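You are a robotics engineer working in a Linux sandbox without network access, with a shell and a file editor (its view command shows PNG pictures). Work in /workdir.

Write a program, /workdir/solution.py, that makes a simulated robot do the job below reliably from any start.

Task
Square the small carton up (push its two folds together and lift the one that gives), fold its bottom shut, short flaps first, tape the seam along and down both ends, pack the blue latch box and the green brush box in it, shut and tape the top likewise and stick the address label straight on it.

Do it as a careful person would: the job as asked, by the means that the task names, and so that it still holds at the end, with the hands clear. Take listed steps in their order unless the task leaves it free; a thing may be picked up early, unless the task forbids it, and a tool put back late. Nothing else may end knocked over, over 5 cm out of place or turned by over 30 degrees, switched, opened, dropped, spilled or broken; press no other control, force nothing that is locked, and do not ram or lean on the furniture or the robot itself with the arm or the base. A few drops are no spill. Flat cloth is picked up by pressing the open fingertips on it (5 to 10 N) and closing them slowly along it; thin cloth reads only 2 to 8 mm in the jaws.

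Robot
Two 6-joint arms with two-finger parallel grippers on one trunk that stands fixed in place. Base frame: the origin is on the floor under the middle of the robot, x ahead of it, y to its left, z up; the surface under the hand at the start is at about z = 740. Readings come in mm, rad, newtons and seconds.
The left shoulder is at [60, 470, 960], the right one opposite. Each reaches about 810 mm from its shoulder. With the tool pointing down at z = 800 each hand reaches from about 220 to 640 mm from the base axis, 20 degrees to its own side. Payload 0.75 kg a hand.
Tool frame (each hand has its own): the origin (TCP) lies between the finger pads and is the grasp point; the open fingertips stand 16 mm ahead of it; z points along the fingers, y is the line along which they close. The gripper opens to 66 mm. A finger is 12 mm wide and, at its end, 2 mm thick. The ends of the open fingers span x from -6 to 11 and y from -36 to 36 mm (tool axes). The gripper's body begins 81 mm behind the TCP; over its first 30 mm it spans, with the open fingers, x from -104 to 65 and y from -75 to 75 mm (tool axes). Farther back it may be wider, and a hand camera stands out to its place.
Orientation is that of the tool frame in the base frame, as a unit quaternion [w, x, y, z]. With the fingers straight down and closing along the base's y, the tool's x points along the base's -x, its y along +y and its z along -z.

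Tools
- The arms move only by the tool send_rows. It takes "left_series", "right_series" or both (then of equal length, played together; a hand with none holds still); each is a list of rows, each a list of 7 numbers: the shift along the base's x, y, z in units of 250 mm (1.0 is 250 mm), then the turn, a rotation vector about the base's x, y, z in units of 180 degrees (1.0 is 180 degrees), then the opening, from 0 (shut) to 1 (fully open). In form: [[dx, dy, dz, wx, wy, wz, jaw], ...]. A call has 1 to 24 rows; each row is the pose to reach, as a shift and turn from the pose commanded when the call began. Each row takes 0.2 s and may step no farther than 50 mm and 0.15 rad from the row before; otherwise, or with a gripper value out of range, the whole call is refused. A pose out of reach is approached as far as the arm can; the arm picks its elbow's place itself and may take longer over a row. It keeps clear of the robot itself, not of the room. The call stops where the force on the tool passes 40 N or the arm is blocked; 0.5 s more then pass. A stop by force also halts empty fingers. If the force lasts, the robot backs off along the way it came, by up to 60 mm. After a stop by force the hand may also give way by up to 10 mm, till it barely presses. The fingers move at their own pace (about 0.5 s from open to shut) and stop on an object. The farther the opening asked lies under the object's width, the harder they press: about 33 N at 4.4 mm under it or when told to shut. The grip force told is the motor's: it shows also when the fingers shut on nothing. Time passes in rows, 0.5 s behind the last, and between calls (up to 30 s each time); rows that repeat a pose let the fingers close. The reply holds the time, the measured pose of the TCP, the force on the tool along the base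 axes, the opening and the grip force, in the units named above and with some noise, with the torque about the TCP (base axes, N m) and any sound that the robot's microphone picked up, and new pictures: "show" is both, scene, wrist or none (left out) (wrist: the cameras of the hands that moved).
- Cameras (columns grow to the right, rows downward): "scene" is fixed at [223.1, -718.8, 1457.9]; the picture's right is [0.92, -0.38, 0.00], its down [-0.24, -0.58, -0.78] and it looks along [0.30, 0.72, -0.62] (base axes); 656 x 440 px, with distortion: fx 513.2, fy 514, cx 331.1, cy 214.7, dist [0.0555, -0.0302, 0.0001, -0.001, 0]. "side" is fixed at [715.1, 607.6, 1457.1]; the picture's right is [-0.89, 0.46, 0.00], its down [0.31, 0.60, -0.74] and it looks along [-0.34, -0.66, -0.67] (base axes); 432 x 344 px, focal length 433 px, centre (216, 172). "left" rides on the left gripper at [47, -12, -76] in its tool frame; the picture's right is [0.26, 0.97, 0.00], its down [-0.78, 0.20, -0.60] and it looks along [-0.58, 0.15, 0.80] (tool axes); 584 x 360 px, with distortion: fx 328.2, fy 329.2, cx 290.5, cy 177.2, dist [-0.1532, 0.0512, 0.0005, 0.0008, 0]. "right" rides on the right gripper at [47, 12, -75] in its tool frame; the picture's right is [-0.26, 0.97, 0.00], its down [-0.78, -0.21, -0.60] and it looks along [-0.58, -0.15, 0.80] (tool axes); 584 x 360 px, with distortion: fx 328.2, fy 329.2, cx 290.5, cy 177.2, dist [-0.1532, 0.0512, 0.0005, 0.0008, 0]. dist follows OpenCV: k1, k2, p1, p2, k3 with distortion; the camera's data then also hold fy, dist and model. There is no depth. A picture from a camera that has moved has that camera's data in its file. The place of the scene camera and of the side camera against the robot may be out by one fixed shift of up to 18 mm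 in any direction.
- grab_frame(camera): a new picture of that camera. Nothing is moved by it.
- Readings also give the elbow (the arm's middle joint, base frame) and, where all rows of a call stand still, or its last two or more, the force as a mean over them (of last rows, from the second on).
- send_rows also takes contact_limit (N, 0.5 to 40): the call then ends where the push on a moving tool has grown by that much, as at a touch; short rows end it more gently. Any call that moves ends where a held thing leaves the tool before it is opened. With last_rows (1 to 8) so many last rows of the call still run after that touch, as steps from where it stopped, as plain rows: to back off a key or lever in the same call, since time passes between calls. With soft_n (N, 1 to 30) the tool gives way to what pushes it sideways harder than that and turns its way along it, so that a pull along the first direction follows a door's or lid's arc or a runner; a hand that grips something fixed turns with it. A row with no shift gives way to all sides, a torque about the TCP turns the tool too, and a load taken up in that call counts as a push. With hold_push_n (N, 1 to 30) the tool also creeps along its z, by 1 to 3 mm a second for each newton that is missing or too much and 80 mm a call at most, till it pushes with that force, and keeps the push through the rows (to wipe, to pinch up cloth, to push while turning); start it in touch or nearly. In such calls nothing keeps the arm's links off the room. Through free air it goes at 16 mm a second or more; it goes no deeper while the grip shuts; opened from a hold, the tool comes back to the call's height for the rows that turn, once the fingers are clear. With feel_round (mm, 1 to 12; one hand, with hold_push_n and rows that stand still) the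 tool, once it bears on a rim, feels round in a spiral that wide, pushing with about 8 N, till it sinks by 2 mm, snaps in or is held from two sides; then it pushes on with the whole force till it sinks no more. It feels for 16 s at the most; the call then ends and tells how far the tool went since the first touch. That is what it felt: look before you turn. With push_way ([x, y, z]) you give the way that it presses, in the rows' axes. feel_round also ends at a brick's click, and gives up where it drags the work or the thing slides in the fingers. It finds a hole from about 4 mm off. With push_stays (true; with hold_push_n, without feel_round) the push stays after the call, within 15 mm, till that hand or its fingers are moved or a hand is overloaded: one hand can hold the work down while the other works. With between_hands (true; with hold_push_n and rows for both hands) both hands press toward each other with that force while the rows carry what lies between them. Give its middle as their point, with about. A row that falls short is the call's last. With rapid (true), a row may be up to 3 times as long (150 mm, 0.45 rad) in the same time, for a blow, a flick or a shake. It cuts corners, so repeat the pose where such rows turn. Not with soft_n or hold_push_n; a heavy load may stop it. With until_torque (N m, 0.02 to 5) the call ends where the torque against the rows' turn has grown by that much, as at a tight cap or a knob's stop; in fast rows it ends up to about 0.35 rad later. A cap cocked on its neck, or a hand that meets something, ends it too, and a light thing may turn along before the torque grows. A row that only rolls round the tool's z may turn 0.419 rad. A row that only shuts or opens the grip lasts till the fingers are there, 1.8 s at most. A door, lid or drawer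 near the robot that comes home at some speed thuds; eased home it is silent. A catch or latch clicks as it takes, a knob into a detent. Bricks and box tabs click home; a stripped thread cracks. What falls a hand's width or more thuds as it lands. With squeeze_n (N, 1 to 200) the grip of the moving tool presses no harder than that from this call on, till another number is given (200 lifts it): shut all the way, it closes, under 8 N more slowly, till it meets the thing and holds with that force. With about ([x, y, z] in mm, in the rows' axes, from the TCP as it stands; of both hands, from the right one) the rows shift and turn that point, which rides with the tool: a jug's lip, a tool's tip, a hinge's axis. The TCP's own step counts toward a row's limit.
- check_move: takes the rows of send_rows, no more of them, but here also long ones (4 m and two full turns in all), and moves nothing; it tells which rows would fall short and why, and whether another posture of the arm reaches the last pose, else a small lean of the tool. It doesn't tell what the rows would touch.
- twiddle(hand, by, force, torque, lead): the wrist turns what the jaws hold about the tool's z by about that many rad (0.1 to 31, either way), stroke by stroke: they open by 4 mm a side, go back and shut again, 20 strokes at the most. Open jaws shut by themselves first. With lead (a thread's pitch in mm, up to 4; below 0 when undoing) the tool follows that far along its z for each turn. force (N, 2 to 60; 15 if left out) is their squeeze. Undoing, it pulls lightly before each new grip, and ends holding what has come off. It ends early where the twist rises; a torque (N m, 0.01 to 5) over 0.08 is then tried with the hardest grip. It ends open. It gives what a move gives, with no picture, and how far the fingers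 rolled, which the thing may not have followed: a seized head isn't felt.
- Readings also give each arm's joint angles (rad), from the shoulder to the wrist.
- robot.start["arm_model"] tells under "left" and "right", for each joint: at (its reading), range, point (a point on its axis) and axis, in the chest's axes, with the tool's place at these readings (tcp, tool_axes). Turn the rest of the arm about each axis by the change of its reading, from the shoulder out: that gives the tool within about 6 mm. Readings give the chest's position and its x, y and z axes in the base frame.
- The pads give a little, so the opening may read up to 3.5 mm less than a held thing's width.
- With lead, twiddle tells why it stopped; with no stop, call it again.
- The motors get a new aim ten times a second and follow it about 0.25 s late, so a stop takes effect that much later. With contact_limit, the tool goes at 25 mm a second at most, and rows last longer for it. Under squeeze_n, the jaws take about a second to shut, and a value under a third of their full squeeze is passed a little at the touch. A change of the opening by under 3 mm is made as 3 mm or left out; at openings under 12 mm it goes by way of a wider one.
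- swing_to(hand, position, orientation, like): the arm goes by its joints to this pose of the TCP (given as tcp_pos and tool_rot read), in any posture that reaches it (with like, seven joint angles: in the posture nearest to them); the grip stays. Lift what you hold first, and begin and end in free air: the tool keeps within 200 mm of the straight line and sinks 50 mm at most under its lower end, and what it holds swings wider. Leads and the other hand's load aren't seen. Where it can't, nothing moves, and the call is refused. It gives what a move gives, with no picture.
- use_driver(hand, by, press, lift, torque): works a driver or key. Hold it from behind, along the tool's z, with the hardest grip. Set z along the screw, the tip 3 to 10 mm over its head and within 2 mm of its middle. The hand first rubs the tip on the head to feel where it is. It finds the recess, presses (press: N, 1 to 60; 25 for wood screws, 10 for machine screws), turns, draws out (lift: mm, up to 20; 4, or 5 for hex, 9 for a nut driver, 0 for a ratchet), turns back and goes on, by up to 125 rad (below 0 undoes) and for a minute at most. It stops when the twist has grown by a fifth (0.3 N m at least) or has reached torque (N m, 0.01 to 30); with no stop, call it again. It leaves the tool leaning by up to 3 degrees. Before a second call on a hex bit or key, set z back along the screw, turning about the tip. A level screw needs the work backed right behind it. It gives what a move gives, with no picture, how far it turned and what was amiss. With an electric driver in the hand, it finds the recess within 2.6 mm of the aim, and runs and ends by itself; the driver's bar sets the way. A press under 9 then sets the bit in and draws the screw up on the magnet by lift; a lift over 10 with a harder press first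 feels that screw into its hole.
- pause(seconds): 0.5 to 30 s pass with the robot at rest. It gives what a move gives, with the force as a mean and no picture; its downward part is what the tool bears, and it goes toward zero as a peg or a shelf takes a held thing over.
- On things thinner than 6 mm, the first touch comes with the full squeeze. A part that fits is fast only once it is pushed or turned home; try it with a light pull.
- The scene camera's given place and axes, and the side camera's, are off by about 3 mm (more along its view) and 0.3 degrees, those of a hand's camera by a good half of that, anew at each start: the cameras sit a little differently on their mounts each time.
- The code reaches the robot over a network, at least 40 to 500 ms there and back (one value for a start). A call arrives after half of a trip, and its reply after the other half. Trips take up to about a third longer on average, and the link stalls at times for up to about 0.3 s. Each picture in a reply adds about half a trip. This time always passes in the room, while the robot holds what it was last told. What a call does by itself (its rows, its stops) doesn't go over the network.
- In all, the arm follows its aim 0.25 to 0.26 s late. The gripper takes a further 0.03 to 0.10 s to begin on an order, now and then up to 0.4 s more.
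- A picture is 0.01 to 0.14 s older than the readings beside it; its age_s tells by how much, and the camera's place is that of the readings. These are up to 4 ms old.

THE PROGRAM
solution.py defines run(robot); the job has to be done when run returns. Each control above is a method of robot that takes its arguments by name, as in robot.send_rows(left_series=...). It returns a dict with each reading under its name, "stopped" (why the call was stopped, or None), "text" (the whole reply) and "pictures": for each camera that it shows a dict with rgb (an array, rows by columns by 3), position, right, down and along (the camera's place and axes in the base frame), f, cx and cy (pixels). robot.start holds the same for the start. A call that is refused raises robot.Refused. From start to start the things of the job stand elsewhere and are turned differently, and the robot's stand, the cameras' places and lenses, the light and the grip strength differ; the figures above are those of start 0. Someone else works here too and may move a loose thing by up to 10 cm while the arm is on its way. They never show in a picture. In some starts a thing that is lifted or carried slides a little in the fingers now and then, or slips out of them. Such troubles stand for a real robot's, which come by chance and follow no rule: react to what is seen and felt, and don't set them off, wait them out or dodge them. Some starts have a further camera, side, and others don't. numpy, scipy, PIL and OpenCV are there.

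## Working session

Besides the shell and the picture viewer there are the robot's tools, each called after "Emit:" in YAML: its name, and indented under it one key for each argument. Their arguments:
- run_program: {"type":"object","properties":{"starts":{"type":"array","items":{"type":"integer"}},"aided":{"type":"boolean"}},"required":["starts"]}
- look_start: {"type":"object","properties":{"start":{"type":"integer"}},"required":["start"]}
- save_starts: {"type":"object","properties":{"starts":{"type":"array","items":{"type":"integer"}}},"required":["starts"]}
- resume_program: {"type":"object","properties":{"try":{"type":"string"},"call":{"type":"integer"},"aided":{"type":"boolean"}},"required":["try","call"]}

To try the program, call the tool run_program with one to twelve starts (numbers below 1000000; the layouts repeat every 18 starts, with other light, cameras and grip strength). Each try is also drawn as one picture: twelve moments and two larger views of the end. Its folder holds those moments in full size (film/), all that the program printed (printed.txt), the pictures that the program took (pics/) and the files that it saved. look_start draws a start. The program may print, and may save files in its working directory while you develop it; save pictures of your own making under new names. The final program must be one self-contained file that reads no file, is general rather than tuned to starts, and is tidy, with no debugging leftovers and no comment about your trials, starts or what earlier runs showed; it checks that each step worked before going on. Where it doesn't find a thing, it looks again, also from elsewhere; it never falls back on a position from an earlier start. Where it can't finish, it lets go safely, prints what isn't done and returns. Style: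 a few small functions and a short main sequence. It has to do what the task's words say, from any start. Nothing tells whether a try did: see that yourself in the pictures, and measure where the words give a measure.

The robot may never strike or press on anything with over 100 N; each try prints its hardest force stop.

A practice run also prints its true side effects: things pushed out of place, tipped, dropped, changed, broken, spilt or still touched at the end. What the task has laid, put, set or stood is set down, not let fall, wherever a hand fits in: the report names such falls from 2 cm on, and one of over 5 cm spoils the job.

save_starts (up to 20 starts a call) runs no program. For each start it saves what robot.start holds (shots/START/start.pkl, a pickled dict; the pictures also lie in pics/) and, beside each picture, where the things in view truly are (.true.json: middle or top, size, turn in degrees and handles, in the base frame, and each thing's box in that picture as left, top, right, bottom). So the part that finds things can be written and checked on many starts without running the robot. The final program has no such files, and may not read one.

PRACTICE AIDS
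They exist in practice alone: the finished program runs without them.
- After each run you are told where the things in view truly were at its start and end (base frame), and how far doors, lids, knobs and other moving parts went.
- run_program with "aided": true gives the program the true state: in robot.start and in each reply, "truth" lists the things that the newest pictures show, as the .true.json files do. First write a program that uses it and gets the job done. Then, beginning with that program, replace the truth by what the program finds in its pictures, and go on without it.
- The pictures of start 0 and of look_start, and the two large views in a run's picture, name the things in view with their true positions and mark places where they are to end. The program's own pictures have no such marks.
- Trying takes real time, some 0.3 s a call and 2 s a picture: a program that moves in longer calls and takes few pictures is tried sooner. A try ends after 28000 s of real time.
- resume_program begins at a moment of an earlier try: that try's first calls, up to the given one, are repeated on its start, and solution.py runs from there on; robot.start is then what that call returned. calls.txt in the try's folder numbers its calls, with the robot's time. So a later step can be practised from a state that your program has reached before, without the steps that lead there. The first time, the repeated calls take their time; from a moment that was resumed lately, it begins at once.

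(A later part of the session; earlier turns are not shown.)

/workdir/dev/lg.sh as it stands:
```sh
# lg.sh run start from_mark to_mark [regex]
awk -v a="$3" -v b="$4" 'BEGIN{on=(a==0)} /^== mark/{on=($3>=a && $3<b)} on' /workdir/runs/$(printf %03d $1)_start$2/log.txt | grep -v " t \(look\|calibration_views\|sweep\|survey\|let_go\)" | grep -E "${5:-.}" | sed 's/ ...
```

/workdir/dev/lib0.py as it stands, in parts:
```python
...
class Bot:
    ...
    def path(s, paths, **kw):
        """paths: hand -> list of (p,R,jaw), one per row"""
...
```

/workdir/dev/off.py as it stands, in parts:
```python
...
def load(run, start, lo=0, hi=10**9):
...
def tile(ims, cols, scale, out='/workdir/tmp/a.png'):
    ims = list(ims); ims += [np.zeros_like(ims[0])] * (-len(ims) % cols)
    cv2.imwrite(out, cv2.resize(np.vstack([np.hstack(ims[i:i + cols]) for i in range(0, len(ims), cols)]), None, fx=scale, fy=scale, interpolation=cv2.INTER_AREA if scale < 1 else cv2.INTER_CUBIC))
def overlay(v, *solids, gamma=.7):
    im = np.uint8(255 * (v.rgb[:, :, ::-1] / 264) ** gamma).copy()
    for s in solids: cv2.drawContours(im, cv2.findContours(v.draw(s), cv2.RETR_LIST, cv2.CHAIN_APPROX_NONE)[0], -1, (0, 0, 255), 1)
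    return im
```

```bash
cd /workdir; python3 dev/gl.py 56 81 248 277 2>/dev/null| cut -c1-120; echo; python3 dev/gl.py 56 81 345 353 2>/dev/null| cut -c1-120; echo; python3 dev/gl.py 56 78 284 309 2>/dev/null| cut -c1-120; W=120 bash dev/lg.sh 56 81 6 7 | sed -n 10,28p; grep GAUGE runs/056_start81/log.txt
```

```text
#250 start_75 (-146 -1 -55) p109 err[-7  8  4] rot[ 1 -2  0] tcp[-200   35  -15] g22 
#251 start_76 (-149 -1 -56) p108 err[-5  8  6] rot[ 1 -2  1] tcp[-200   35  -15] g22 
#252 start_76 (-149 0 -54) p109 err[-7  8  4] rot[ 2 -2  0] tcp[-200   35  -15] g22 
#253 start_77 (-126 -1 -62) p107 err[ 3 10 12] rot[ 0 -2  7] tcp[-202   36  -14] g23 rip
#255 start_80 (-125 -2 -13) p107 err[ 5 12 13] rot[-1 -2  7] tcp[-202   36  -15] g23 
#256 start_83 (-153 -4 -14) p108 err[-3 11  9] rot[ 0 -2  2] tcp[-202   36  -15] g22 
#257 start_75 (-154 -5 -61) p107 err[-2 11 10] rot[-1 -2  2] tcp[-202   36  -15] g22 
#258 start_76 (-154 -5 -61) p107 err[-1 12 11] rot[ 0 -2  2] tcp[-202   35  -15] g22 
#259 start_76 (-150 0 -57) p108 err[-5  8  8] rot[ 1 -2  1] tcp[-202   35  -15] g22 
#260 start_77 (-126 -1 -61) p107 err[ 2  9 13] rot[ 1 -2  7] tcp[-203   36  -15] g23 
#262 start_80 (-127 -2 -14) p106 err[ 6 11 15] rot[ 0 -2  7] tcp[-203   36  -15] g23 
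#263 start_83 (-150 -5 -13) p108 err[-4 12 11] rot[ 0 -2  2] tcp[-205   35  -15] g22 
#264 start_75 (-148 -3 -61) p108 err[-6 13  9] rot[-1 -2  1] tcp[-204   36  -15] g22 
#265 start_76 (-149 0 -61) p108 err[-3 11 11] rot[ 0 -2  2] tcp[-205   35  -16] g22 
#266 start_77 (-126 -2 -63) p107 err[ 1 12 14] rot[ 0 -2  6] tcp[-205   37  -15] g23 
#268 start_80 (-127 -2 -18) p106 err[ 4 11 16] rot[ 0 -2  7] tcp[-205   36  -15] g23 
#269 start_83 (-152 0 -17) p107 err[-2  9 14] rot[ 1 -2  2] tcp[-206   36  -15] g22 
#270 start_75 (-150 -2 -64) p108 err[-5  9 12] rot[ 1 -2  2] tcp[-206   35  -15] g22 
#271 start_76 (-150 -4 -65) p108 err[-1 10 15] rot[ 0 -2  2] tcp[-206   35  -15] g22 
#272 start_76 (-151 -2 -64) p107 err[-1  8 14] rot[ 1 -1  2] tcp[-205   35  -15] g22 
#273 start_77 (-124 -7 -63) p107 err[ 3 16 18] rot[-4 -3  8] tcp[-207   37  -16] g24 
#275 start_80 (-125 -13 -16) p106 err[11 23 22] rot[-8 -4  9] tcp[-207   37  -16] g25 
#276 start_83 (-169 -6 -26) p102 err[15 12 24] rot[-6 -1  8] tcp[-208   37  -17] g24 

#346 start_75 (-148 -1 -58) p109 err[-5 -4  2] rot[0 1 0] tcp[-197   35  -10] g22 
#347 start_76 (-148 -1 -58) p109 err[-6 -5  2] rot[0 1 0] tcp[-197   35  -10] g22 
#348 start_76 (-149 -2 -54) p109 err[-4 -3  2] rot[0 1 0] tcp[-196   35  -10] g22 
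#349 start_76 (-150 0 -54) p109 err[-4 -4  3] rot[0 1 1] tcp[-197   35  -11] g22 
#350 start_77 (-125 0 -59) p107 err[ 4 -3  8] rot[0 1 6] tcp[-197   36  -10] g23 
#352 start_80 (-125 0 -11) p107 err[ 3 -3  8] rot[0 1 7] tcp[-198   36  -10] g23 rip, rip
#353 start_85 (-102 3 14) p103 err[ 1 -6  8] rot[2 1 2] tcp[-199   35  -10] g22 

#287 start_75 (-151 2 -56) p110 err[3 5 2] rot[ 2 -2  0] tcp[-194   29  -10] g22 
#288 start_77 (-126 0 -59) p108 err[9 9 7] rot[-2 -2  6] tcp[-195   31  -11] g23 
#290 start_80 (-125 3 -11) p108 err[11  7  9] rot[ 1 -2  6] tcp[-195   30  -10] g23 
#291 start_83 (-151 0 -9) p110 err[2 7 3] rot[ 1 -2  0] tcp[-195   30  -11] g22 
#292 start_75 (-154 0 -60) p108 err[4 6 5] rot[ 2 -2  1] tcp[-196   30  -10] g22 
#293 start_76 (-153 1 -58) p109 err[1 5 4] rot[ 1 -2  1] tcp[-196   30  -10] g22 
#294 start_77 (-127 -1 -59) p108 err[ 8 11  8] rot[-3 -3  6] tcp[-196   31  -11] g23 
#296 start_80 (-125 -2 -12) p108 err[ 8 11  9] rot[-2 -3  6] tcp[-197   31  -11] g23 
#297 start_83 (-151 -5 -14) p109 err[2 9 6] rot[-1 -3  1] tcp[-198   30  -11] g22 
#298 start_75 (-151 1 -60) p109 err[0 8 5] rot[ 1 -2  1] tcp[-198   30  -11] g22 
#299 start_76 (-151 1 -59) p109 err[1 8 5] rot[ 1 -2  1] tcp[-198   30  -11] g22 
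#300 start_77 (-126 0 -62) p109 err[3 8 8] rot[ 0 -2  4] tcp[-199   31  -11] g22 
#302 start_80 (-126 0 -15) p108 err[ 6  9 10] rot[ 0 -3  5] tcp[-199   30  -11] g23 
#303 start_83 (-152 0 -14) p109 err[1 9 7] rot[ 1 -3  1] tcp[-199   30  -11] g22 
#304 start_75 (-151 -2 -63) p109 err[0 8 7] rot[ 0 -3  1] tcp[-200   30  -11] g22 
#305 start_76 (-150 -3 -61) p109 err[-1  9  6] rot[ 0 -3  1] tcp[-199   30  -11] g22 
#306 start_77 (-124 -6 -65) p107 err[11 16 15] rot[-5 -4  8] tcp[-201   31  -11] g24 
#308 start_80 (-124 -8 -17) p107 err[14 18 17] rot[-5 -4  9] tcp[-201   30  -11] g24 rip, rip
#309 start_85 (-122 -3 3) p99 err[20 14 16] rot[-4 -3  6] tcp[-202   30  -12] g23 
#235 606s g take_gun:1505 R(458 -558 932) e(0 -2 0) F(0 -1 -4) g22 w88 b[95 92 ? 49] c(367 -111 866) h135
#239 624s t gauge_gun:1522 R(543 -255 1137) e(-4 -2 -1) F(-7 -2 -9) g22 w88 b[95 92 46 49] c(367 -111 866) h134
   GAUGE tcp [-199.2   31.   -13.5] rot [-0.  -0.9 -0. ]
#244 643s t tape:1649 L(361 -101 1000) e(-2 0 -6) F(2 -8 2) g66 w88 b[95 ? 46 49] c(367 -110 866) h134
#248 650s m hold_down:1566 L(363 -102 944) e(0 0 8) F(0 -1 1) g66 w88 b[95 ? 62 62] c(368 -110 866) h134
#249 652s m hold_down:1567 L(363 -100 919) e(-1 2 -1) F(0 -2 13) g32 w88 b[95 ? 90 90] c(368 -110 866) h134
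#250 655s m roll:1559 R(553 -267 1030) e(-4 0 0) F(1 1 -5) g22 w88 b[95 ? 90 90] c(368 -110 866) h134
#253 660s m roll:1559 R(537 -247 1028) e(-1 0 -3) F(7 -2 -3) g23 w88 b[95 ? 90 90] c(368 -110 866) h134
#255 666s m roll:1559 R(537 -246 1077) e(-1 0 -3) F(9 -2 -2) g23 w88 b[95 ? 90 90] c(368 -110 866) h134
#256 668s m roll:1559 R(557 -269 1075) e(-1 -2 -2) F(-1 0 -6) g22 w88 b[95 ? 90 90] c(368 -110 866) h134
#257 670s m roll:1559 R(554 -274 1028) e(1 -2 -2) F(2 -1 -5) g22 w88 b[95 ? 90 90] c(368 -110 866) h134
#260 676s m roll:1559 R(533 -252 1030) e(-2 -1 0) F(4 -2 -5) g23 w88 b[95 ? 90 90] c(368 -110 866) h134
#262 681s m roll:1559 R(533 -251 1078) e(-2 0 -1) F(5 -1 -4) g23 w88 b[95 ? 90 90] c(367 -110 866) h134
#263 684s m roll:1559 R(552 -273 1078) e(-1 -1 0) F(1 1 -4) g22 w88 b[95 ? 90 90] c(368 -110 866) h134
#264 686s m roll:1559 R(559 -262 1028) e(-3 -1 -2) F(-5 0 -7) g22 w88 b[95 ? 90 90] c(367 -110 866) h134
#266 690s m roll:1559 R(540 -243 1030) e(-1 -1 -1) F(7 -1 -3) g23 w88 b[95 ? 90 90] c(367 -109 866) h134
#268 696s m roll:1559 R(539 -243 1076) e(-2 -1 -3) F(5 -2 -5) g23 w88 b[95 ? 90 90] c(367 -109 866) h134
#269 698s m roll:1559 R(559 -263 1077) e(-2 -2 0) F(-1 0 -4) g22 w88 b[95 ? 90 90] c(367 -109 866) h134
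#270 700s m roll:1559 R(552 -275 1028) e(0 -1 -2) F(2 1 -5) g22 w88 b[95 ? 90 90] c(367 -109 866) h134
   GAUGE tcp [-199.2   31.   -13.5] rot [-0.  -0.9 -0. ]
   GAUGE tcp [-195.9   31.    -5.5] rot [-0.  1. -0.]
   GAUGE tcp [-197.1   31.    -6.5] rot [-0.   1.9 -0. ]
```

```bash
cd /workdir; grep -n "heard\|FAILED\|^#27[5-9]\|^#28[0-9]" runs/056_start81/log.txt | sed -n 1,32p | cut -c1-110; python3 - <<'E'
import sys; sys.path.insert(0,'/workdir/dev')
from off import *
arms,views,_=load(56,81,277,345)
vs=[v for v in views]; print([(v.n,v.arm.hand,v.who[1:4]) for v in vs])
tile([overlay(v) for v in vs[:6]],3,0.75)
E
```

```text
63:FAILED make room : the blue box has slipped out of the left hand
193:#275 711s m roll:1559 R(531 -251 1081) e(-2 2 1) F(8 -4 -2) g25 w88 b[95 ? 90 90] t[0 ? ? 1] c(367 -109 86
194:#276 714s m roll:1559 R(550 -274 1078) e(-2 0 1) F(-3 1 -7) g24 w88 b[95 ? 90 90] t[0 ? ? 1] c(367 -109 86
195:FAILED tape the bottom : the tape does not stick
196:#278 715s g let_go:1760 L(362 -99 920) e(-1 2 -1) F(-2 3 12) g43 w88 b[95 92 90 90] t[0 ? ? 2] c(367 -109 
197:#279 718s m let_go:1761 L(344 -84 1002) e(-1 0 1) F(3 -4 0) g44 w87 b[95 92 53 53] t[0 ? ? 1] c(359 -101 8
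198:#282 730s t let_go:1762 L(309 370 1000) e(-1 0 0) F(-1 0 -1) g65 w87 b[95 92 53 53] t[0 ? ? 1] c(359 -101 
199:#283 733s m put_back:1536 R(549 -276 1118) e(-3 -2 1) F(1 0 -3) g22 w87 b[95 92 53 53] t[0 ? ? 1] c(359 -1
200:  #284 heard: snap
201:#286 748s t put_back:1537 R(454 -557 924) e(-4 -1 -2) F(-1 1 -5) g22 w87 b[95 92 ? 53] t[0 ? ? ?] c(359 -1
202:#287 753s m put_back:1538 R(461 -558 772) e(3 -2 0) F(1 -1 -2) g22 w87 b[95 92 ? ?] t[0 ? ? 1] c(359 -101 
203:#288 756s m put_back:1540 R(456 -558 747) e(-1 -2 -4) F(-1 0 -2) g22 w87 b[95 92 ? ?] t[0 ? ? 1] c(359 -10
204:#289 757s g put_back:1541 R(457 -558 748) e(-1 -1 -4) F(0 0 -1) g66 w87 b[95 92 ? ?] t[0 ? ? 1] c(359 -101
266:  #375 heard: snap
433:  #616 heard: snap, rip
454:  #638 heard: rip, snap, rip
456:  #639 heard: snap, rip
458:  #640 heard: snap
[(294, 'left', ['tape', 'is_taped', 'locate']), (295, 'right', ['tape', 'is_taped', 'locate']), (297, 'left', ['tape', 'is_taped', '<genexpr>']), (303, 'right', ['tape', 'take_gun', 'approach']), (306, 'right', ['tape', 'take_gun', 'approach']), (308, 'right', ['tape', 'take_gun', 'approach']), (313, 'right', ['tape', 'take_gun', 'approach']), (316, 'right', ['tape', 'take_gun', 'approach']), (318, 'right', ['tape', 'take_gun', 'approach']), (324, 'right', ['tape', 'take_gun', 'approach']), (338, 'left', ['tape', 'gauge_gun', 'look'])]
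```

View /workdir/tmp/a.png

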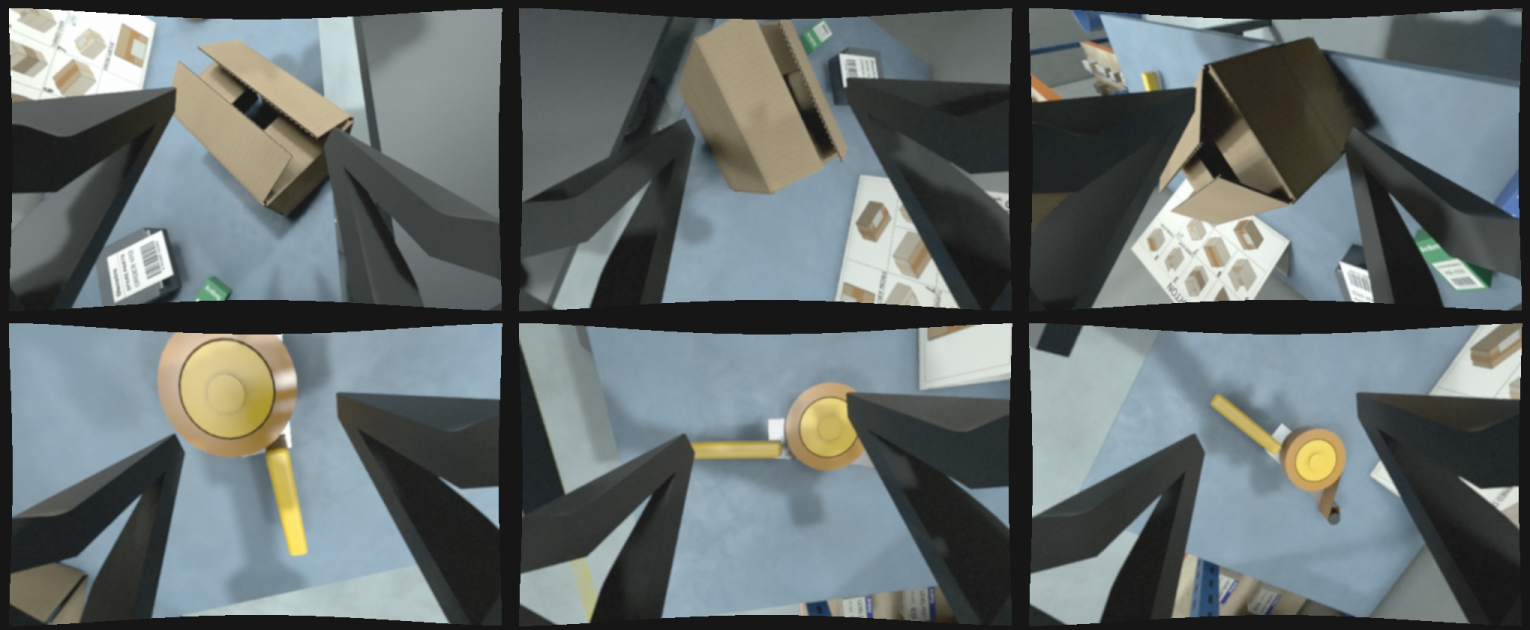

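```bash
cd /workdir && cat src/e_job.py
```

```text
# ---------------------------------------------------------------- the boxes

def take_box(b, kind):
    """Lifts a box with the left hand; gives it headed as it is held, and the hand's lean."""
    def hover(box):
        pose = box_pose(*plan_grip(b, box), 75)
        return moved(pose, 25 * pose[1][:, 0])

    if b.tries:
        locate(b, ['left'], b.found[kind.name])
    check(b.found[CARTON].kind is LYING or b.things[CARTON].distance(b.found[kind.name].centre) > 0, f'the {kind.name} is out of reach')
    box, lean = plan_grip(b, approach(b, 'left', b.found[kind.name], hover))
    b.move({'left': box_pose(box, lean, 35)}, 20)
    b.trim('left')
    b.move({'left': box_pose(box, lean)}, 12)
    check(2 * box.half[2] - 6 < b.grip('left', 0) < 2 * box.half[1] + 3, f'the {kind.name} is not in the fingers')
    note(b, box)
    b.take_up('left', kind.name)
    b.shift({'left': 60 * Z}, 15)
    return box, lean


def set_box(b, lean, height, spot, cant=0.):
    """Lowers the box from a height onto a spot, lets go of it and comes up again."""
    def over(up):
        return {'left': box_pose(spot, lean, up, cant)}

    arm = b.left
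    b.travel(over(height))
    b.move(over(0.6 * height))
    b.trim('left')
    b.move(over(12), 15)
    b.move(over(-1), 4)
    check(arm.gap > 2 * spot.half[2] - 6 and arm.miss[2] < 20, f'the {spot.kind.name} has not got to its place')
    b.release('left', (arm.gap + 7) / SPAN)
    b.move(over(25), 8)
    b.move(over(height), 20)
    note(b, spot)


def park(b, box, lean):
    set_box(b, lean, 70, plan_parking(b, box, lean))


def make_room(b):
    """Chooses where to work, and moves the boxes out of the way."""
    b.work, b.packing = plan_work(b)
    traffic = traffic_of(b)
    for kind in sorted(SEATS, key=lambda kind: -b.found[kind.name].centre[1]):
        if min(parking_margins(b, *plan_grip(b, b.found[kind.name]), traffic)) < 12:
            park(b, *take_box(b, kind))
    b.home('left')


def packed(b, kind):
    """Looks into the carton; gives the box if it lies there."""
    carton, colour = b.found[CARTON], kind.colours.split('/')[0]
    inside = kind._replace(colours=colour + ' table white/tan orange', shape=lambda: kind.shape() + 2 * BOARD * Z)
    spot = seat(carton, kind)[0]
    views = look(b, ['left'], spot.centre, 330)
    box, seen = recognise(views, made(inside, spot.place))
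    if seen and agreement(views, colour + '/tan', solids_of(box))[0] > 0.6 and carton.distance(box.points()) < 0:
        return box
    return None


def centre_box(b, box, kind):
    """Slides a packed box along the floor to the middle, out of the way of the short flaps."""
    def over(along, up):
        return {'left': box_pose(spot.block((along, aside, 0), spot.half), LEAN, up, cant)}

    spot, cant = seat(b.found[CARTON], kind)
    off, aside = np.clip(spot.local(box.centre)[:2], (-20, -4), (20, 4))
    jaw = (2 * spot.half[1] + 12) / SPAN
    b.travel(over(off / 2, 185), {'left': jaw})
    b.move(over(off / 2, 110))
    b.trim('left')
    b.move(over(off / 2, 2), 12)
    b.grip('left', 0)
    b.move(over(-off / 2, 2), 3)
    b.grip('left', jaw)
    b.move(over(-off / 2, 185), 15)


def pack(b, kind):
    carton = b.found[CARTON]
    b.home('right')
    if not (b.tries and packed(b, kind)):
        box, lean = take_box(b, kind)
        if lean != LEAN:
            park(b, box, lean)
            box, lean = take_box(b, kind)
        set_box(b, lean, 185, *seat(carton, kind))
    for _ in range(3):
        box = packed(b, kind)
        check(box, f'the {kind.name} does not lie in the carton')
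        if np.abs(carton.local(box.points())[:, 0]).max() < 54:
            break
        centre_box(b, box, kind)
    b.things.pop(kind.name, None)


# ---------------------------------------------------------------- squaring the carton up

def drag(b):
    """Slides and turns the flat carton under the right fingertips to where both hands can work on it."""
    for enough in (12, 10, 8, 6, 3, 0):
        carton = locate(b, ['right'], b.found[CARTON])
        margin = min(squaring_margins(b, carton))
        if carton.angles[0] > 8 or margin > enough:
            return carton
        goal, reachable = plan_squaring(b, carton)
        if margin > reachable - 16 + enough:
            return carton
        R, lag = tilt(bearing(carton.centre - SHOULDER['right']), 0), 9 * unit(goal.at(75) - carton.at(75, 0, 0.1))
        b.travel({'right': tip(carton.at(75, 0, 50), R)})
        b.move({'right': tip(carton.at(75, 0, 9), R)}, 8, push={'right': -9 * Z})
        b.move({'right': tip(goal.at(75, 0, 9) + lag * (1, 1, 0), rot(Z, goal.heading - carton.heading) @ R)}, 8)
        b.shift({'right': 40 * Z}, 10, push={'right': 0 * Z})
        note(b, goal)
    raise Failed('the carton does not slide to where the hands can square it up')


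def keep_level(b, level, finger=FOLD_FINGER, within=0.7):
    for _ in range(3):
        off = level - b.right.where(finger)[2]
        if abs(off) > within:
            b.shift({'right': 0.9 * off * Z}, 5)


def raise_fold(b, carton, higher):
    """Pushes the two folds together and lifts the one that gives, until the walls stand. False if it does not give."""
    def both(angle, out=0., up=0., left=0.):
        return {'left': stop_pose(carton, out, left), 'right': fold_pose(carton, angle, out, up)}

    def pushing(force, down=4):
        return {'left': force * carton.along - down * Z, 'right': -force * carton.along}

    start = carton.angles[0] if carton.angles[0] > 8 else 2
    b.travel(both(start, 14, 70, 80), {'left': 0, 'right': 1})
    b.move(both(start, 12, 8, 15))
    b.trim(*HANDS)
    if start == 2:
        b.move(both(0, 12, -BOARD), 5, push={'left': -4 * Z, 'right': -8 * Z})
        level = b.right.where(FOLD_FINGER)[2] + 8.7 + higher
        b.move(both(2, 6, level - TABLE - 8.7), 5, push=pushing(0))
        keep_level(b, level)
        b.shift({h: 6 * SIDE[h] * carton.along for h in HANDS}, 4, push=pushing(8))
        keep_level(b, level)
        b.shift({h: 0 * Z for h in HANDS}, push=pushing(20))
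        keep_level(b, level)
        b.move(both(13), 4)
    else:
        b.move(both(start, 12, -8), 8)
        b.move(both(start, 0, -8), 4, push=pushing(4))
    for angle in range(30, 91, 15):
        if angle > start + 5:
            b.move(both(angle, 0, -4), 8, push=pushing(6))
        if angle == 45 and np.linalg.norm(b.right.where(FOLD_FINGER) - b.left.where()) > 362:
            b.move(both(2, 2, 0), 8, push=pushing(4))
            b.move(both(2, 20, 30, 30), push=pushing(0, 0))
            return False
    return True


def bend_walls(b, carton):
    """Pushes the walls past square and holds them down there, so that they spring back to square."""
    b.move({'right': fold_pose(carton, 90, 0, -4, 10)}, 8, push={'right': -14 * Z - 2 * carton.along})
    b.shift({'left': 40 * Z - 30 * carton.along}, push={'left': 0 * Z})
    note(b, bent(carton, 90))
    b.home('left')
    b.move({'right': [fold_pose(carton, angle, lean=8) for angle in (100, 110, 120)]}, 8, push={'right': -10 * Z})
    b.move({'right': bend_pose(carton, 122, -33)}, 4, push={'right': -12 * Z})
    low = bend_pose(carton, 135, -40)
    b.move({'right': low}, 5, push={'right': -8 * Z})
    keep_level(b, (low[0] + low[1] @ TOP_FINGER)[2], TOP_FINGER, 2)
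    b.wait(6)
    b.move({'right': [bend_pose(carton, *p) for p in ((120, -25), (105, 0), (90, 20, 20))]}, 6, push={'right': 0 * Z})
    b.shift({'right': 45 * Z})


def square_up(b):
    for higher in (0, 2, -2, 4, -3.5, 1, 0):
        carton = drag(b)
        if raise_fold(b, carton, higher):
            bend_walls(b, carton)
            check(abs(locate(b, HANDS, bent(carton, 90)).angles[0] - 90) < 12, 'the carton does not stay square')
            return
        b.home('left')
    raise Failed('neither fold of the carton gives')


def stand_up(b):
    """Takes the lying carton by a bottom flap and stands it on its top flaps."""
    carton = b.found[CARTON]
    if carton.kind is LYING:
        b.home('left')
        b.travel({'right': pinch_pose(carton, 100, 12)}, {'right': 1})
        b.trim('right')
        b.move({'right': [pinch_pose(carton, 8, 12), pinch_pose(carton)]}, 15)
        check(1 < b.grip('right', 0) < 6, 'the flap is not in the fingers')
        b.take_up('right', CARTON)
        lifted = moved(pinch_pose(carton), 50 * Z)
        high = vec(max(380, lifted[0][0] - 40), -160, 1035)
        b.move({'right': [lifted] + [(high, rot(-carton.along, pitch) @ lifted[1]) for pitch in (45, 90)]
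                + [hang_pose(b.work, up) for up in (110, 20)]}, 15)
        b.trim('right')
        b.move({'right': hang_pose(b.work, -1)}, 6)
        b.release('right', 0.6)
        note(b, bent(b.work, 90, 0, 0, 0, 0))
        b.shift({'right': 120 * Z})
    locate(b, HANDS, b.found[CARTON])


# ---------------------------------------------------------------- the flaps

def splay(b, place):
    """Pinches both long flaps, carries the carton to a place by them and bends them outward, out of the way."""
    def both(carton, *way):
        return {h: [splay_pose(carton, h, *p) for p in way] for h in HANDS}

    carton = b.found[CARTON]
    b.travel({h: splay_pose(carton, h, 0, 52) for h in HANDS}, {h: 0.9 for h in HANDS})
    b.trim(*HANDS)
    b.move(both(carton, (0, 0)), 15)
    b.move(both(carton, (0, 0), (0, 0), (0, 0)), jaws={h: 0 for h in HANDS})
    check(all(1 < arm.gap < 6 for arm in b.arm.values()), 'the long flaps are not in the fingers')
    b.move(both(carton, (0, 8)), 12)
    b.move(both(place, (0, 8), (0, 0)), 12)
    note(b, made(carton.kind, place.place, [90, -40, 0, -40, 0]))
    b.move(both(place, *((bend, 0) for bend in (15, 30, 45, 60, SPLAY))), 12)
    b.wait(1)
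    b.move(both(place, (60, 0), (42, 0)), 12)
    b.move(both(place, (42, 0), (42, 0)), jaws={h: 0.5 for h in HANDS})
    b.move(both(place, (42, 50), (15, 90)))
    carton = locate(b, HANDS, b.found[CARTON])
    check(max(carton.angles[[1, 3]]) < -22, 'the long flaps do not stay out')


def crease(b, carton, hand, skew=0.):
    """Pushes a short flap in and squeezes it against its wall, so that it stays in; the other hand keeps the carton square."""
    def push(speed, *points):
        b.move({hand: [crease_pose(carton, hand, *p) for p in points]}, speed, push={hand: -3.5 * Z})
        return b.arm[hand].miss[2] < 11

    b.move({hand: crease_pose(carton, hand, -22, 55)}, 20)
    push(10, (0, 55), (25, 48), (42, 28))
    for more in (1, 4, -3, 7):
        if b.left.jaw == 0:
            b.move({'left': hold_pose(carton, 0, -more * np.sign(skew))}, 3)
        if push(8, (46, 0), (44, -18)):
            break
        push(10, (42, 28))
    else:
        raise Failed('a short flap does not go in')
    check(push(10, (42, -26), (36, -37)) and b.grip(hand, 17 / SPAN) < 26, 'a short flap does not fold down')
    b.wait(2)
    b.move({hand: crease_pose(carton, hand, 59, -18)}, 6, {hand: 1}, {hand: 0 * Z})


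def fold_short_flaps(b, place):
    """Slides the carton to a place by one short flap, and folds first the other and then that one."""
    carton = b.found[CARTON]
    skew = carton.angles[0] - 90
    b.travel({'left': hold_pose(carton, 60, skew)}, {'left': 1})
    b.trim('left')
    b.move({'left': hold_pose(carton, 0, skew)}, 20)
    check(1 < b.grip('left', 0) < 6, 'the short flap is not in the fingers')
    b.move({'left': hold_pose(place, 0, skew)}, 8)
    carton = note(b, carton.to(place.place))
    b.travel({'right': crease_pose(carton, 'right', -22, 95)}, {'right': 1})
    crease(b, carton, 'right', skew)
    b.grip('left', 1)
    b.move({'left': [hold_pose(carton, 50), crease_pose(carton, 'left', -22, 95)]})
    crease(b, carton, 'left')
    b.move({h: [crease_pose(carton, h, *p) for p in ((52, 10), (25, 95))] for h in HANDS}, 15)


def fold_long_flaps(b):
    def both(*way):
        return {h: [push_pose(carton, h, *p) for p in way] for h in HANDS}

    carton = locate(b, HANDS, bent(b.found[CARTON], 90, -40, 92, -40, 92))
    b.travel({h: moved(push_pose(carton, h, -65, 70), 90 * Z + 30 * SIDE[h] * carton.across) for h in HANDS}, {h: 0 for h in HANDS})
    b.trim(*HANDS)
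    b.move(both((-68, 95), (-62, 60)), 20)
    b.move(both(*((bend, 55) for bend in range(-45, 46, 15))), 12)
    b.move(both(*((bend, 50) for bend in (60, 75, 90, 100))), 10)
    b.wait(1)
    b.move(both((60, 50), (35, 55), (10, 120)), 15)
    carton = locate(b, HANDS, bent(carton, 90, 52, 92, 52, 92))
    check(min(carton.angles[[1, 3]]) > 25, 'the long flaps do not fold in')


def shut(b):
    """Folds the short flaps in, then the long ones."""
    work = b.work if b.found[CARTON].kind is INVERTED else upright(b.work)
    fold_short_flaps(b, work)
    fold_long_flaps(b)


# ---------------------------------------------------------------- the tape

def take_gun(b):
    """Lifts the gun in an easy grip, so that it swings down until its handle bears on the hand, and then grips hard."""
    if GUN.name in b.fallen:
        locate(b, ['right'], b.found[GUN.name])
    arm, gun = b.right, approach(b, 'right', b.found[GUN.name], lambda gun: rest_pose(gun, 140, 90))
    b.move({'right': rest_pose(gun, 55)}, 25)
    b.trim('right')
    b.move({'right': rest_pose(gun)}, 10)
    b.grip('right', 0, squeeze_n=14)
    check(17 < b.grip('right', 0) < 27, 'the tape gun is not in the fingers')
    b.take_up('right', GUN.name)
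    b.found[GUN.name] = b.fallen.pop(GUN.name, gun)
    arm.origin = rest_pose(b.found[GUN.name])
    hold_gun(b, GRIP)
    b.move({'right': rest_pose(gun, 180)}, 8)
    b.grip('right', 0, squeeze_n=200)


def hold_gun(b, grip):
    arm, b.grasp = b.right, grip
    arm.load, arm.mass, arm.point = ((points - grip[0]) @ grip[1] for points in (GUN_HULL, GUN_MASS, 0))
    arm.weight = GUN_WEIGHT


def gauge_gun(b, carton):
    """Holds the gun up at the carton's end, and has the left camera see along the seam how it sits in the hand."""
    def grip(x):
        return GRIP[0] + (x[0], 0, x[1]), rot(Y, x[2]) @ GRIP[1]

    def shape(x):
        return p + (solids - grip(x)[0]) @ grip(x)[1] @ R.T

    b.travel({'right': tape_pose(carton, -165, 45, 100)})
    solids, (p, R), target = held_gun(), b.right.pose, carton.at(-185, 0, TOP + 130)
    for aside in (-9, -14, -4):
        views = look(b, ['left'], target, 320, 68, aside + side_toward('left', target, -carton.along), 0)
        x = fit(views, HELD_GUN, shape, np.zeros(3), vec(6, 4, 2.5)) if views else None
        if views and np.greater(agreement(views, HELD_GUN, shape(x)), (0.5, 200)).all():
            return hold_gun(b, grip(x))
    raise Failed('the tape gun does not sit in the hand as it should')


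def put_back(b, hand):
    """Sets what a hand holds down where it belongs."""
    arm = b.arm[hand]
    name, origin = arm.holds, arm.origin
    b.shift({hand: 40 * Z}, 5, push={hand: 0 * Z})
    b.travel({hand: moved(origin, 175 * Z)})
    b.move({hand: moved(origin, 20 * Z)}, 8)
    arm.weight = 0
    b.move({hand: origin}, 5)
    b.release(hand, 1)
    note(b, b.found[name])
    b.move({hand: moved(origin, -90 * origin[1][:, 2])}, 20)


def tidy_gun(b):
    """If the gun has slipped out of the hand, takes it back to its place."""
    if GUN.name in b.fallen:
        off = locate(b, ['right'], b.found[GUN.name]).points() - b.fallen[GUN.name].points()
        if np.linalg.norm(off, axis=1).max() > 30:
            take_gun(b)
            put_back(b, 'right')
        b.home('right')


def roll(b, carton, way, along=0., down=0., speed=4):
    """Takes the gun's roller through (along, up, pitch), pushing so; gives how far along and up it has got."""
    arm, force = b.right, along * carton.along - down * Z
    b.move({'right': [tape_pose(carton, *p, force, b.grasp) for p in way]}, speed, push={'right': force})
    p, R = arm.pose
    axle = R @ b.grasp[1][2]
    return carton.local(p + turn(GUN_FLEX * (arm.torque @ axle) * axle) @ R @ arm.point)[::2] - (0, TOP)


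def hold_down(b, pose, jaw):
    b.move({'left': moved(pose, 15 * Z)}, 10)
    b.move({'left': pose}, 5, {'left': jaw}, {'left': -16 * Z})
    check(abs(b.left.miss[2]) < 7, 'the long flaps do not lie flat')


def start_tape(b, carton, skew):
    """Sticks the tape's end on the right-hand wall, and draws it up and onto the seam; the roller must lie flat on the wall."""
    for force, twist in ((5, -1), (5, -4), (4, 2), (7, -5)):
        wall = end_of(carton, 'right', skew + twist)
        roll(b, wall, [(-150, -55, 110)], speed=15)
        b.trim('right')
        roll(b, wall, [(-123, -55, 110)], force)
        b.wait(1)
        b.heard = ''
        roll(b, wall, [(-123, -6, 110)], force)
        if 'rip' in b.heard:
            break
        roll(b, wall, [(-150, -8, 110)])
    check('rip' in b.heard, 'the tape does not stick')
    roll(b, carton, [(-122, 10, 105), (-114, 18, 100), (-95, 17, 98)], 2)
    roll(b, carton, [(-85, 12, 98)], 2, 8)
    roll(b, carton, [(-50, 12, 100)], 2, 8, 5)


def draw_tape(b, carton):
    """Draws the tape along the seam and feels its way over the edge; gives how far along and up that edge is."""
    roll(b, carton, [(30, 12, 92)], 0, 8, 10)
    roll(b, carton, [(75, 12, 50)], 0, 7, 10)
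    _, top = roll(b, carton, [(100, 12, 33)], 0, 4.5, 6)
    along, level = 108, 12
    while along < 160:
        drop = top - roll(b, carton, [(along, level, 33)], 0, 4.5)[1]
        if drop > 23:
            return along, top
        along, level = (along + 2, level - 5) if drop > 6 else (along + 5, level)
    raise Failed('the roller does not get over the edge')


def cut_tape(b, carton, along, top):
    """Rolls the tape down the left-hand wall, and tips the gun until its blade bears and the tape is heard to part."""
    along, _ = roll(b, carton, [(along - 3, top - 27, 33)], -6)
    along, _ = roll(b, carton, [(along, top - 50, 33)], -6, 0, 5)
    b.heard = ''
    for down in (42, 33, 49):
        roll(b, carton, [(along, top - down, 35)], -5, 0, 5)
        for pitch in (47, 54, 61, 68):
            roll(b, carton, [(along, top - down, pitch)], -4, 0, 6)
            if 'snap' in b.heard:
                roll(b, carton, [(along + 10, top - down - 4, pitch), (along + 35, top - down, pitch)], speed=5)
                return
    raise Failed('the tape is not cut')


def tape_shows(b, hand, carton):
    """Whether a hand's camera sees tape from the middle of the seam to well down the wall at that hand's end."""
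    def redness(along, down, across):
        pixels = view.project(np.array([carton.at(SIDE[hand] * along, a, TOP - down - d) for a in across for d in (-1, 0, 1)]))
        return np.median(sample(ratio, pixels, 1)) if sample(np.uint8(view.free), pixels).all() else np.nan

    target = carton.at(SIDE[hand] * LONG / 2, 0, 15)
    side = side_toward(hand, target, -SIDE[hand] * carton.along)
    spots = [(along, 0) for along in range(103, 0, -20)] + [(LONG / 2 + BOARD, down) for down in (15, 28)]
    for view in look(b, [hand], target, 260, 48, 0.75 * side):
        ratio = cv2.blur(np.log(view.rgb[..., 0] / view.rgb[..., 1]), (3, 3))
        if any(redness(*spot, range(-12, 13, 3)) < redness(*spot, np.r_[-55:-35:4, 39:56:4]) + 0.035 for spot in spots):
            return False
    return True


def is_taped(b):
    carton = locate(b, HANDS, b.found[CARTON])
    return min(carton.angles[[1, 3]]) > 80 and all(tape_shows(b, hand, carton) for hand in HANDS)


def tape(b):
    """Tapes the seam along and down both ends, while the left hand holds the flaps down."""
    if b.tries and is_taped(b):
        return
    carton = b.found[CARTON]
    skew = np.clip(carton.angles[0] - 90, -2.5, 2.5)
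    b.home('left')
    take_gun(b)
    gauge_gun(b, carton)
    b.travel({'left': roof_pose(carton, 85)}, {'left': 1})
    b.trim('left')
    hold_down(b, roof_pose(carton), 0.5)
    carton = note(b, bent(carton, 90, 90, 90, 90, 90))
    start_tape(b, carton, skew)
    b.shift({'left': 25 * Z}, 10, push={'left': 0 * Z})
    b.shift({'left': 30 * Z + 50 * carton.along + 40 * carton.across}, 25)
    b.travel({'left': side_pose(carton, 50, 30)}, {'left': 0})
    hold_down(b, side_pose(carton), 0)
    cut_tape(b, end_of(carton, 'left', skew), *draw_tape(b, carton))
    b.shift({'left': 25 * Z}, 10, push={'left': 0 * Z})
    b.shift({'left': 60 * Z + 130 * carton.across + 30 * carton.along}, 30, {'left': 1})
    b.home('left')
    put_back(b, 'right')
    check(is_taped(b), 'the tape does not run along the seam and down both ends')


# ---------------------------------------------------------------- turning the carton over

def turn_over(b):
    """Clamps the carton between two opposite edges, turns it onto its bottom and carries it to where it is packed."""
    def both(*way):
        return {h: [clamp_pose(carton, h, *p) for p in way] for h in HANDS}

    def pressing(force, yaw=0):
        return {h: -SIDE[h] * force * flat(carton.heading - diagonal + yaw) for h in HANDS}

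    carton, diagonal = b.found[CARTON], bearing((LONG / 2 + BOARD, WIDE / 2 + BOARD))
    if carton.kind is INVERTED:
        b.travel({h: clamp_pose(carton, h, 940, 0, 45, 60) for h in HANDS}, {h: 1 for h in HANDS})
        b.move(both((844, 0, 30, 45)), 20)
        b.trim(*HANDS)
        b.move(both((844, 0, 30, 2)), 6, push=pressing(14))
        b.move(both((870, 0, 30, 2)), 8)
        b.move(both((955, 0, 10), (955, 90, 0)), 11)
        b.move(both((955, 180, -10), (835, 180, -35, 2, -10)), 11, push=pressing(14, -10))
        b.move(both((812, 180, -35, 2, -10)), 5)
        b.move(both((814, 180, -35, 12, -10)), 6, push=pressing(0))
        b.move(both((816, 180, -35, 50, -10), (960, 180, -55, 60, -10)))
        carton = made(UPRIGHT, carton.place - (0, 0, 2 * diagonal + 10), [90, 0, 0, 0, 0])
    carton = locate(b, HANDS, carton)
    b.home('left')
    b.travel({'right': carry_pose(carton, 70)}, {'right': 0.8})
    b.move({'right': carry_pose(carton)}, 15)
    check(1 < b.grip('right', 0) < 6, 'the flap is not in the fingers')
    way = [carry_pose(carton.to(place), 12) for place in np.linspace(carton.place, b.packing.place, 4)]
    b.move({'right': way + [carry_pose(b.packing)]}, 15)
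    b.grip('right', 0.6)
    b.shift({'right': 70 * Z})
    locate(b, HANDS, carton.to(b.packing.place))


# ---------------------------------------------------------------- the label

def peel_label(b):
    """Pinches the label's free end and peels it off the feeder; gives the hand that has it."""
    hand, pitch = plan_label(b, b.found[LABEL.name])
    b.home(*HANDS)
    label = approach(b, hand, b.found[LABEL.name], lambda label: peel_pose(label, pitch, -45, 60), 0.7)
    b.move({hand: peel_pose(label, pitch, -30, 0)}, 15)
    b.trim(hand)
    b.move({hand: peel_pose(label, pitch, 0, -3)}, 10)
    b.move({hand: peel_pose(label, pitch, 0, 7)}, 3, {hand: 0.15})
    b.grip(hand, 0)
    b.take_up(hand, LABEL.name)
    b.move({hand: peel_pose(label, pitch, 10, 40)}, 5)
    b.move({hand: peel_pose(label, pitch, 20, 130)}, 8)
    return hand


def stick_label(b):
    """Lays the label lengthwise on a top flap, free end first, and dabs it down with the other hand."""
    def dab(along):
        b.move({other: dab_pose(carton, hand, along, 18)}, 15)
        b.move({other: dab_pose(carton, hand, along)}, 4, push={other: -6 * Z})

    def lift():
        b.shift({other: 22 * Z}, 8, push={other: 0 * Z})

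    carton, hand = b.found[CARTON], peel_label(b)
    other = OTHER[hand]
    b.travel({hand: lay_pose(carton, hand, 40, 120)})
    b.move({hand: lay_pose(carton, hand, 25, 65)}, 12)
    b.trim(hand)
    b.move({hand: [lay_pose(carton, hand, *p) for p in ((25, 50), (32, 35), (37, 20), (39, 7))]}, 5)
    b.travel({other: dab_pose(carton, hand, -35, 70)}, {other: 0})
    b.trim(other)
    for along in (-40, -15):
        dab(along)
        lift()
    dab(0)
    b.move({hand: lay_pose(carton, hand, 39, 9)}, 5)
    b.release(hand, 0.15)
    b.move({hand: [lay_pose(carton, hand, 50, 9), lay_pose(carton, hand, 75, 12)]}, 4)
    b.move({hand: lay_pose(carton, hand, 150, 60)}, 20)
    b.home(hand)
    for along in (25, 48):
        lift()
        dab(along)
    b.shift({other: 60 * Z}, 15, push={other: 0 * Z})
    label = locate(b, [other], made(STUCK, (*carton.at(0, 35 * SIDE[hand])[:2], carton.heading)))
    b.home(other)
    check(abs(label.heading - carton.heading) < 8, 'the label is stuck on askew')


# ---------------------------------------------------------------- the job

def let_go(b):
    """Sets down what the hands hold and takes them clear."""
    for hand, arm in b.arm.items():
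        if not arm.holds:
            b.release(hand, min(1, (arm.gap + 12) / SPAN))
            b.move({hand: moved(arm.goal, 50 * Z - 40 * arm.goal[1][:, 2])}, 15, push={hand: 0 * Z})
            b.home(hand)
    for hand, arm in b.arm.items():
        if arm.holds:
            put_back(b, hand)
            b.home(hand)


JOB = (('find the things', survey),
       ('make room', make_room),
       ('square the carton up', square_up),
       ('stand it on its head', stand_up),
       ('open the bottom out', lambda b: splay(b, b.work)),
       ('fold the bottom shut', shut),
       ('tape the bottom', tape),
       ('put the tape gun back', tidy_gun),
       ('turn the carton over', turn_over),
       ('open the top out', lambda b: splay(b, b.packing)),
       ('pack the blue box', lambda b: pack(b, BLUE)),
       ('pack the green box', lambda b: pack(b, GREEN)),
       ('fold the top shut', shut),
       ('tape the top', tape),
       ('stick the label on', stick_label),
       ('put the tape gun back', tidy_gun))
```

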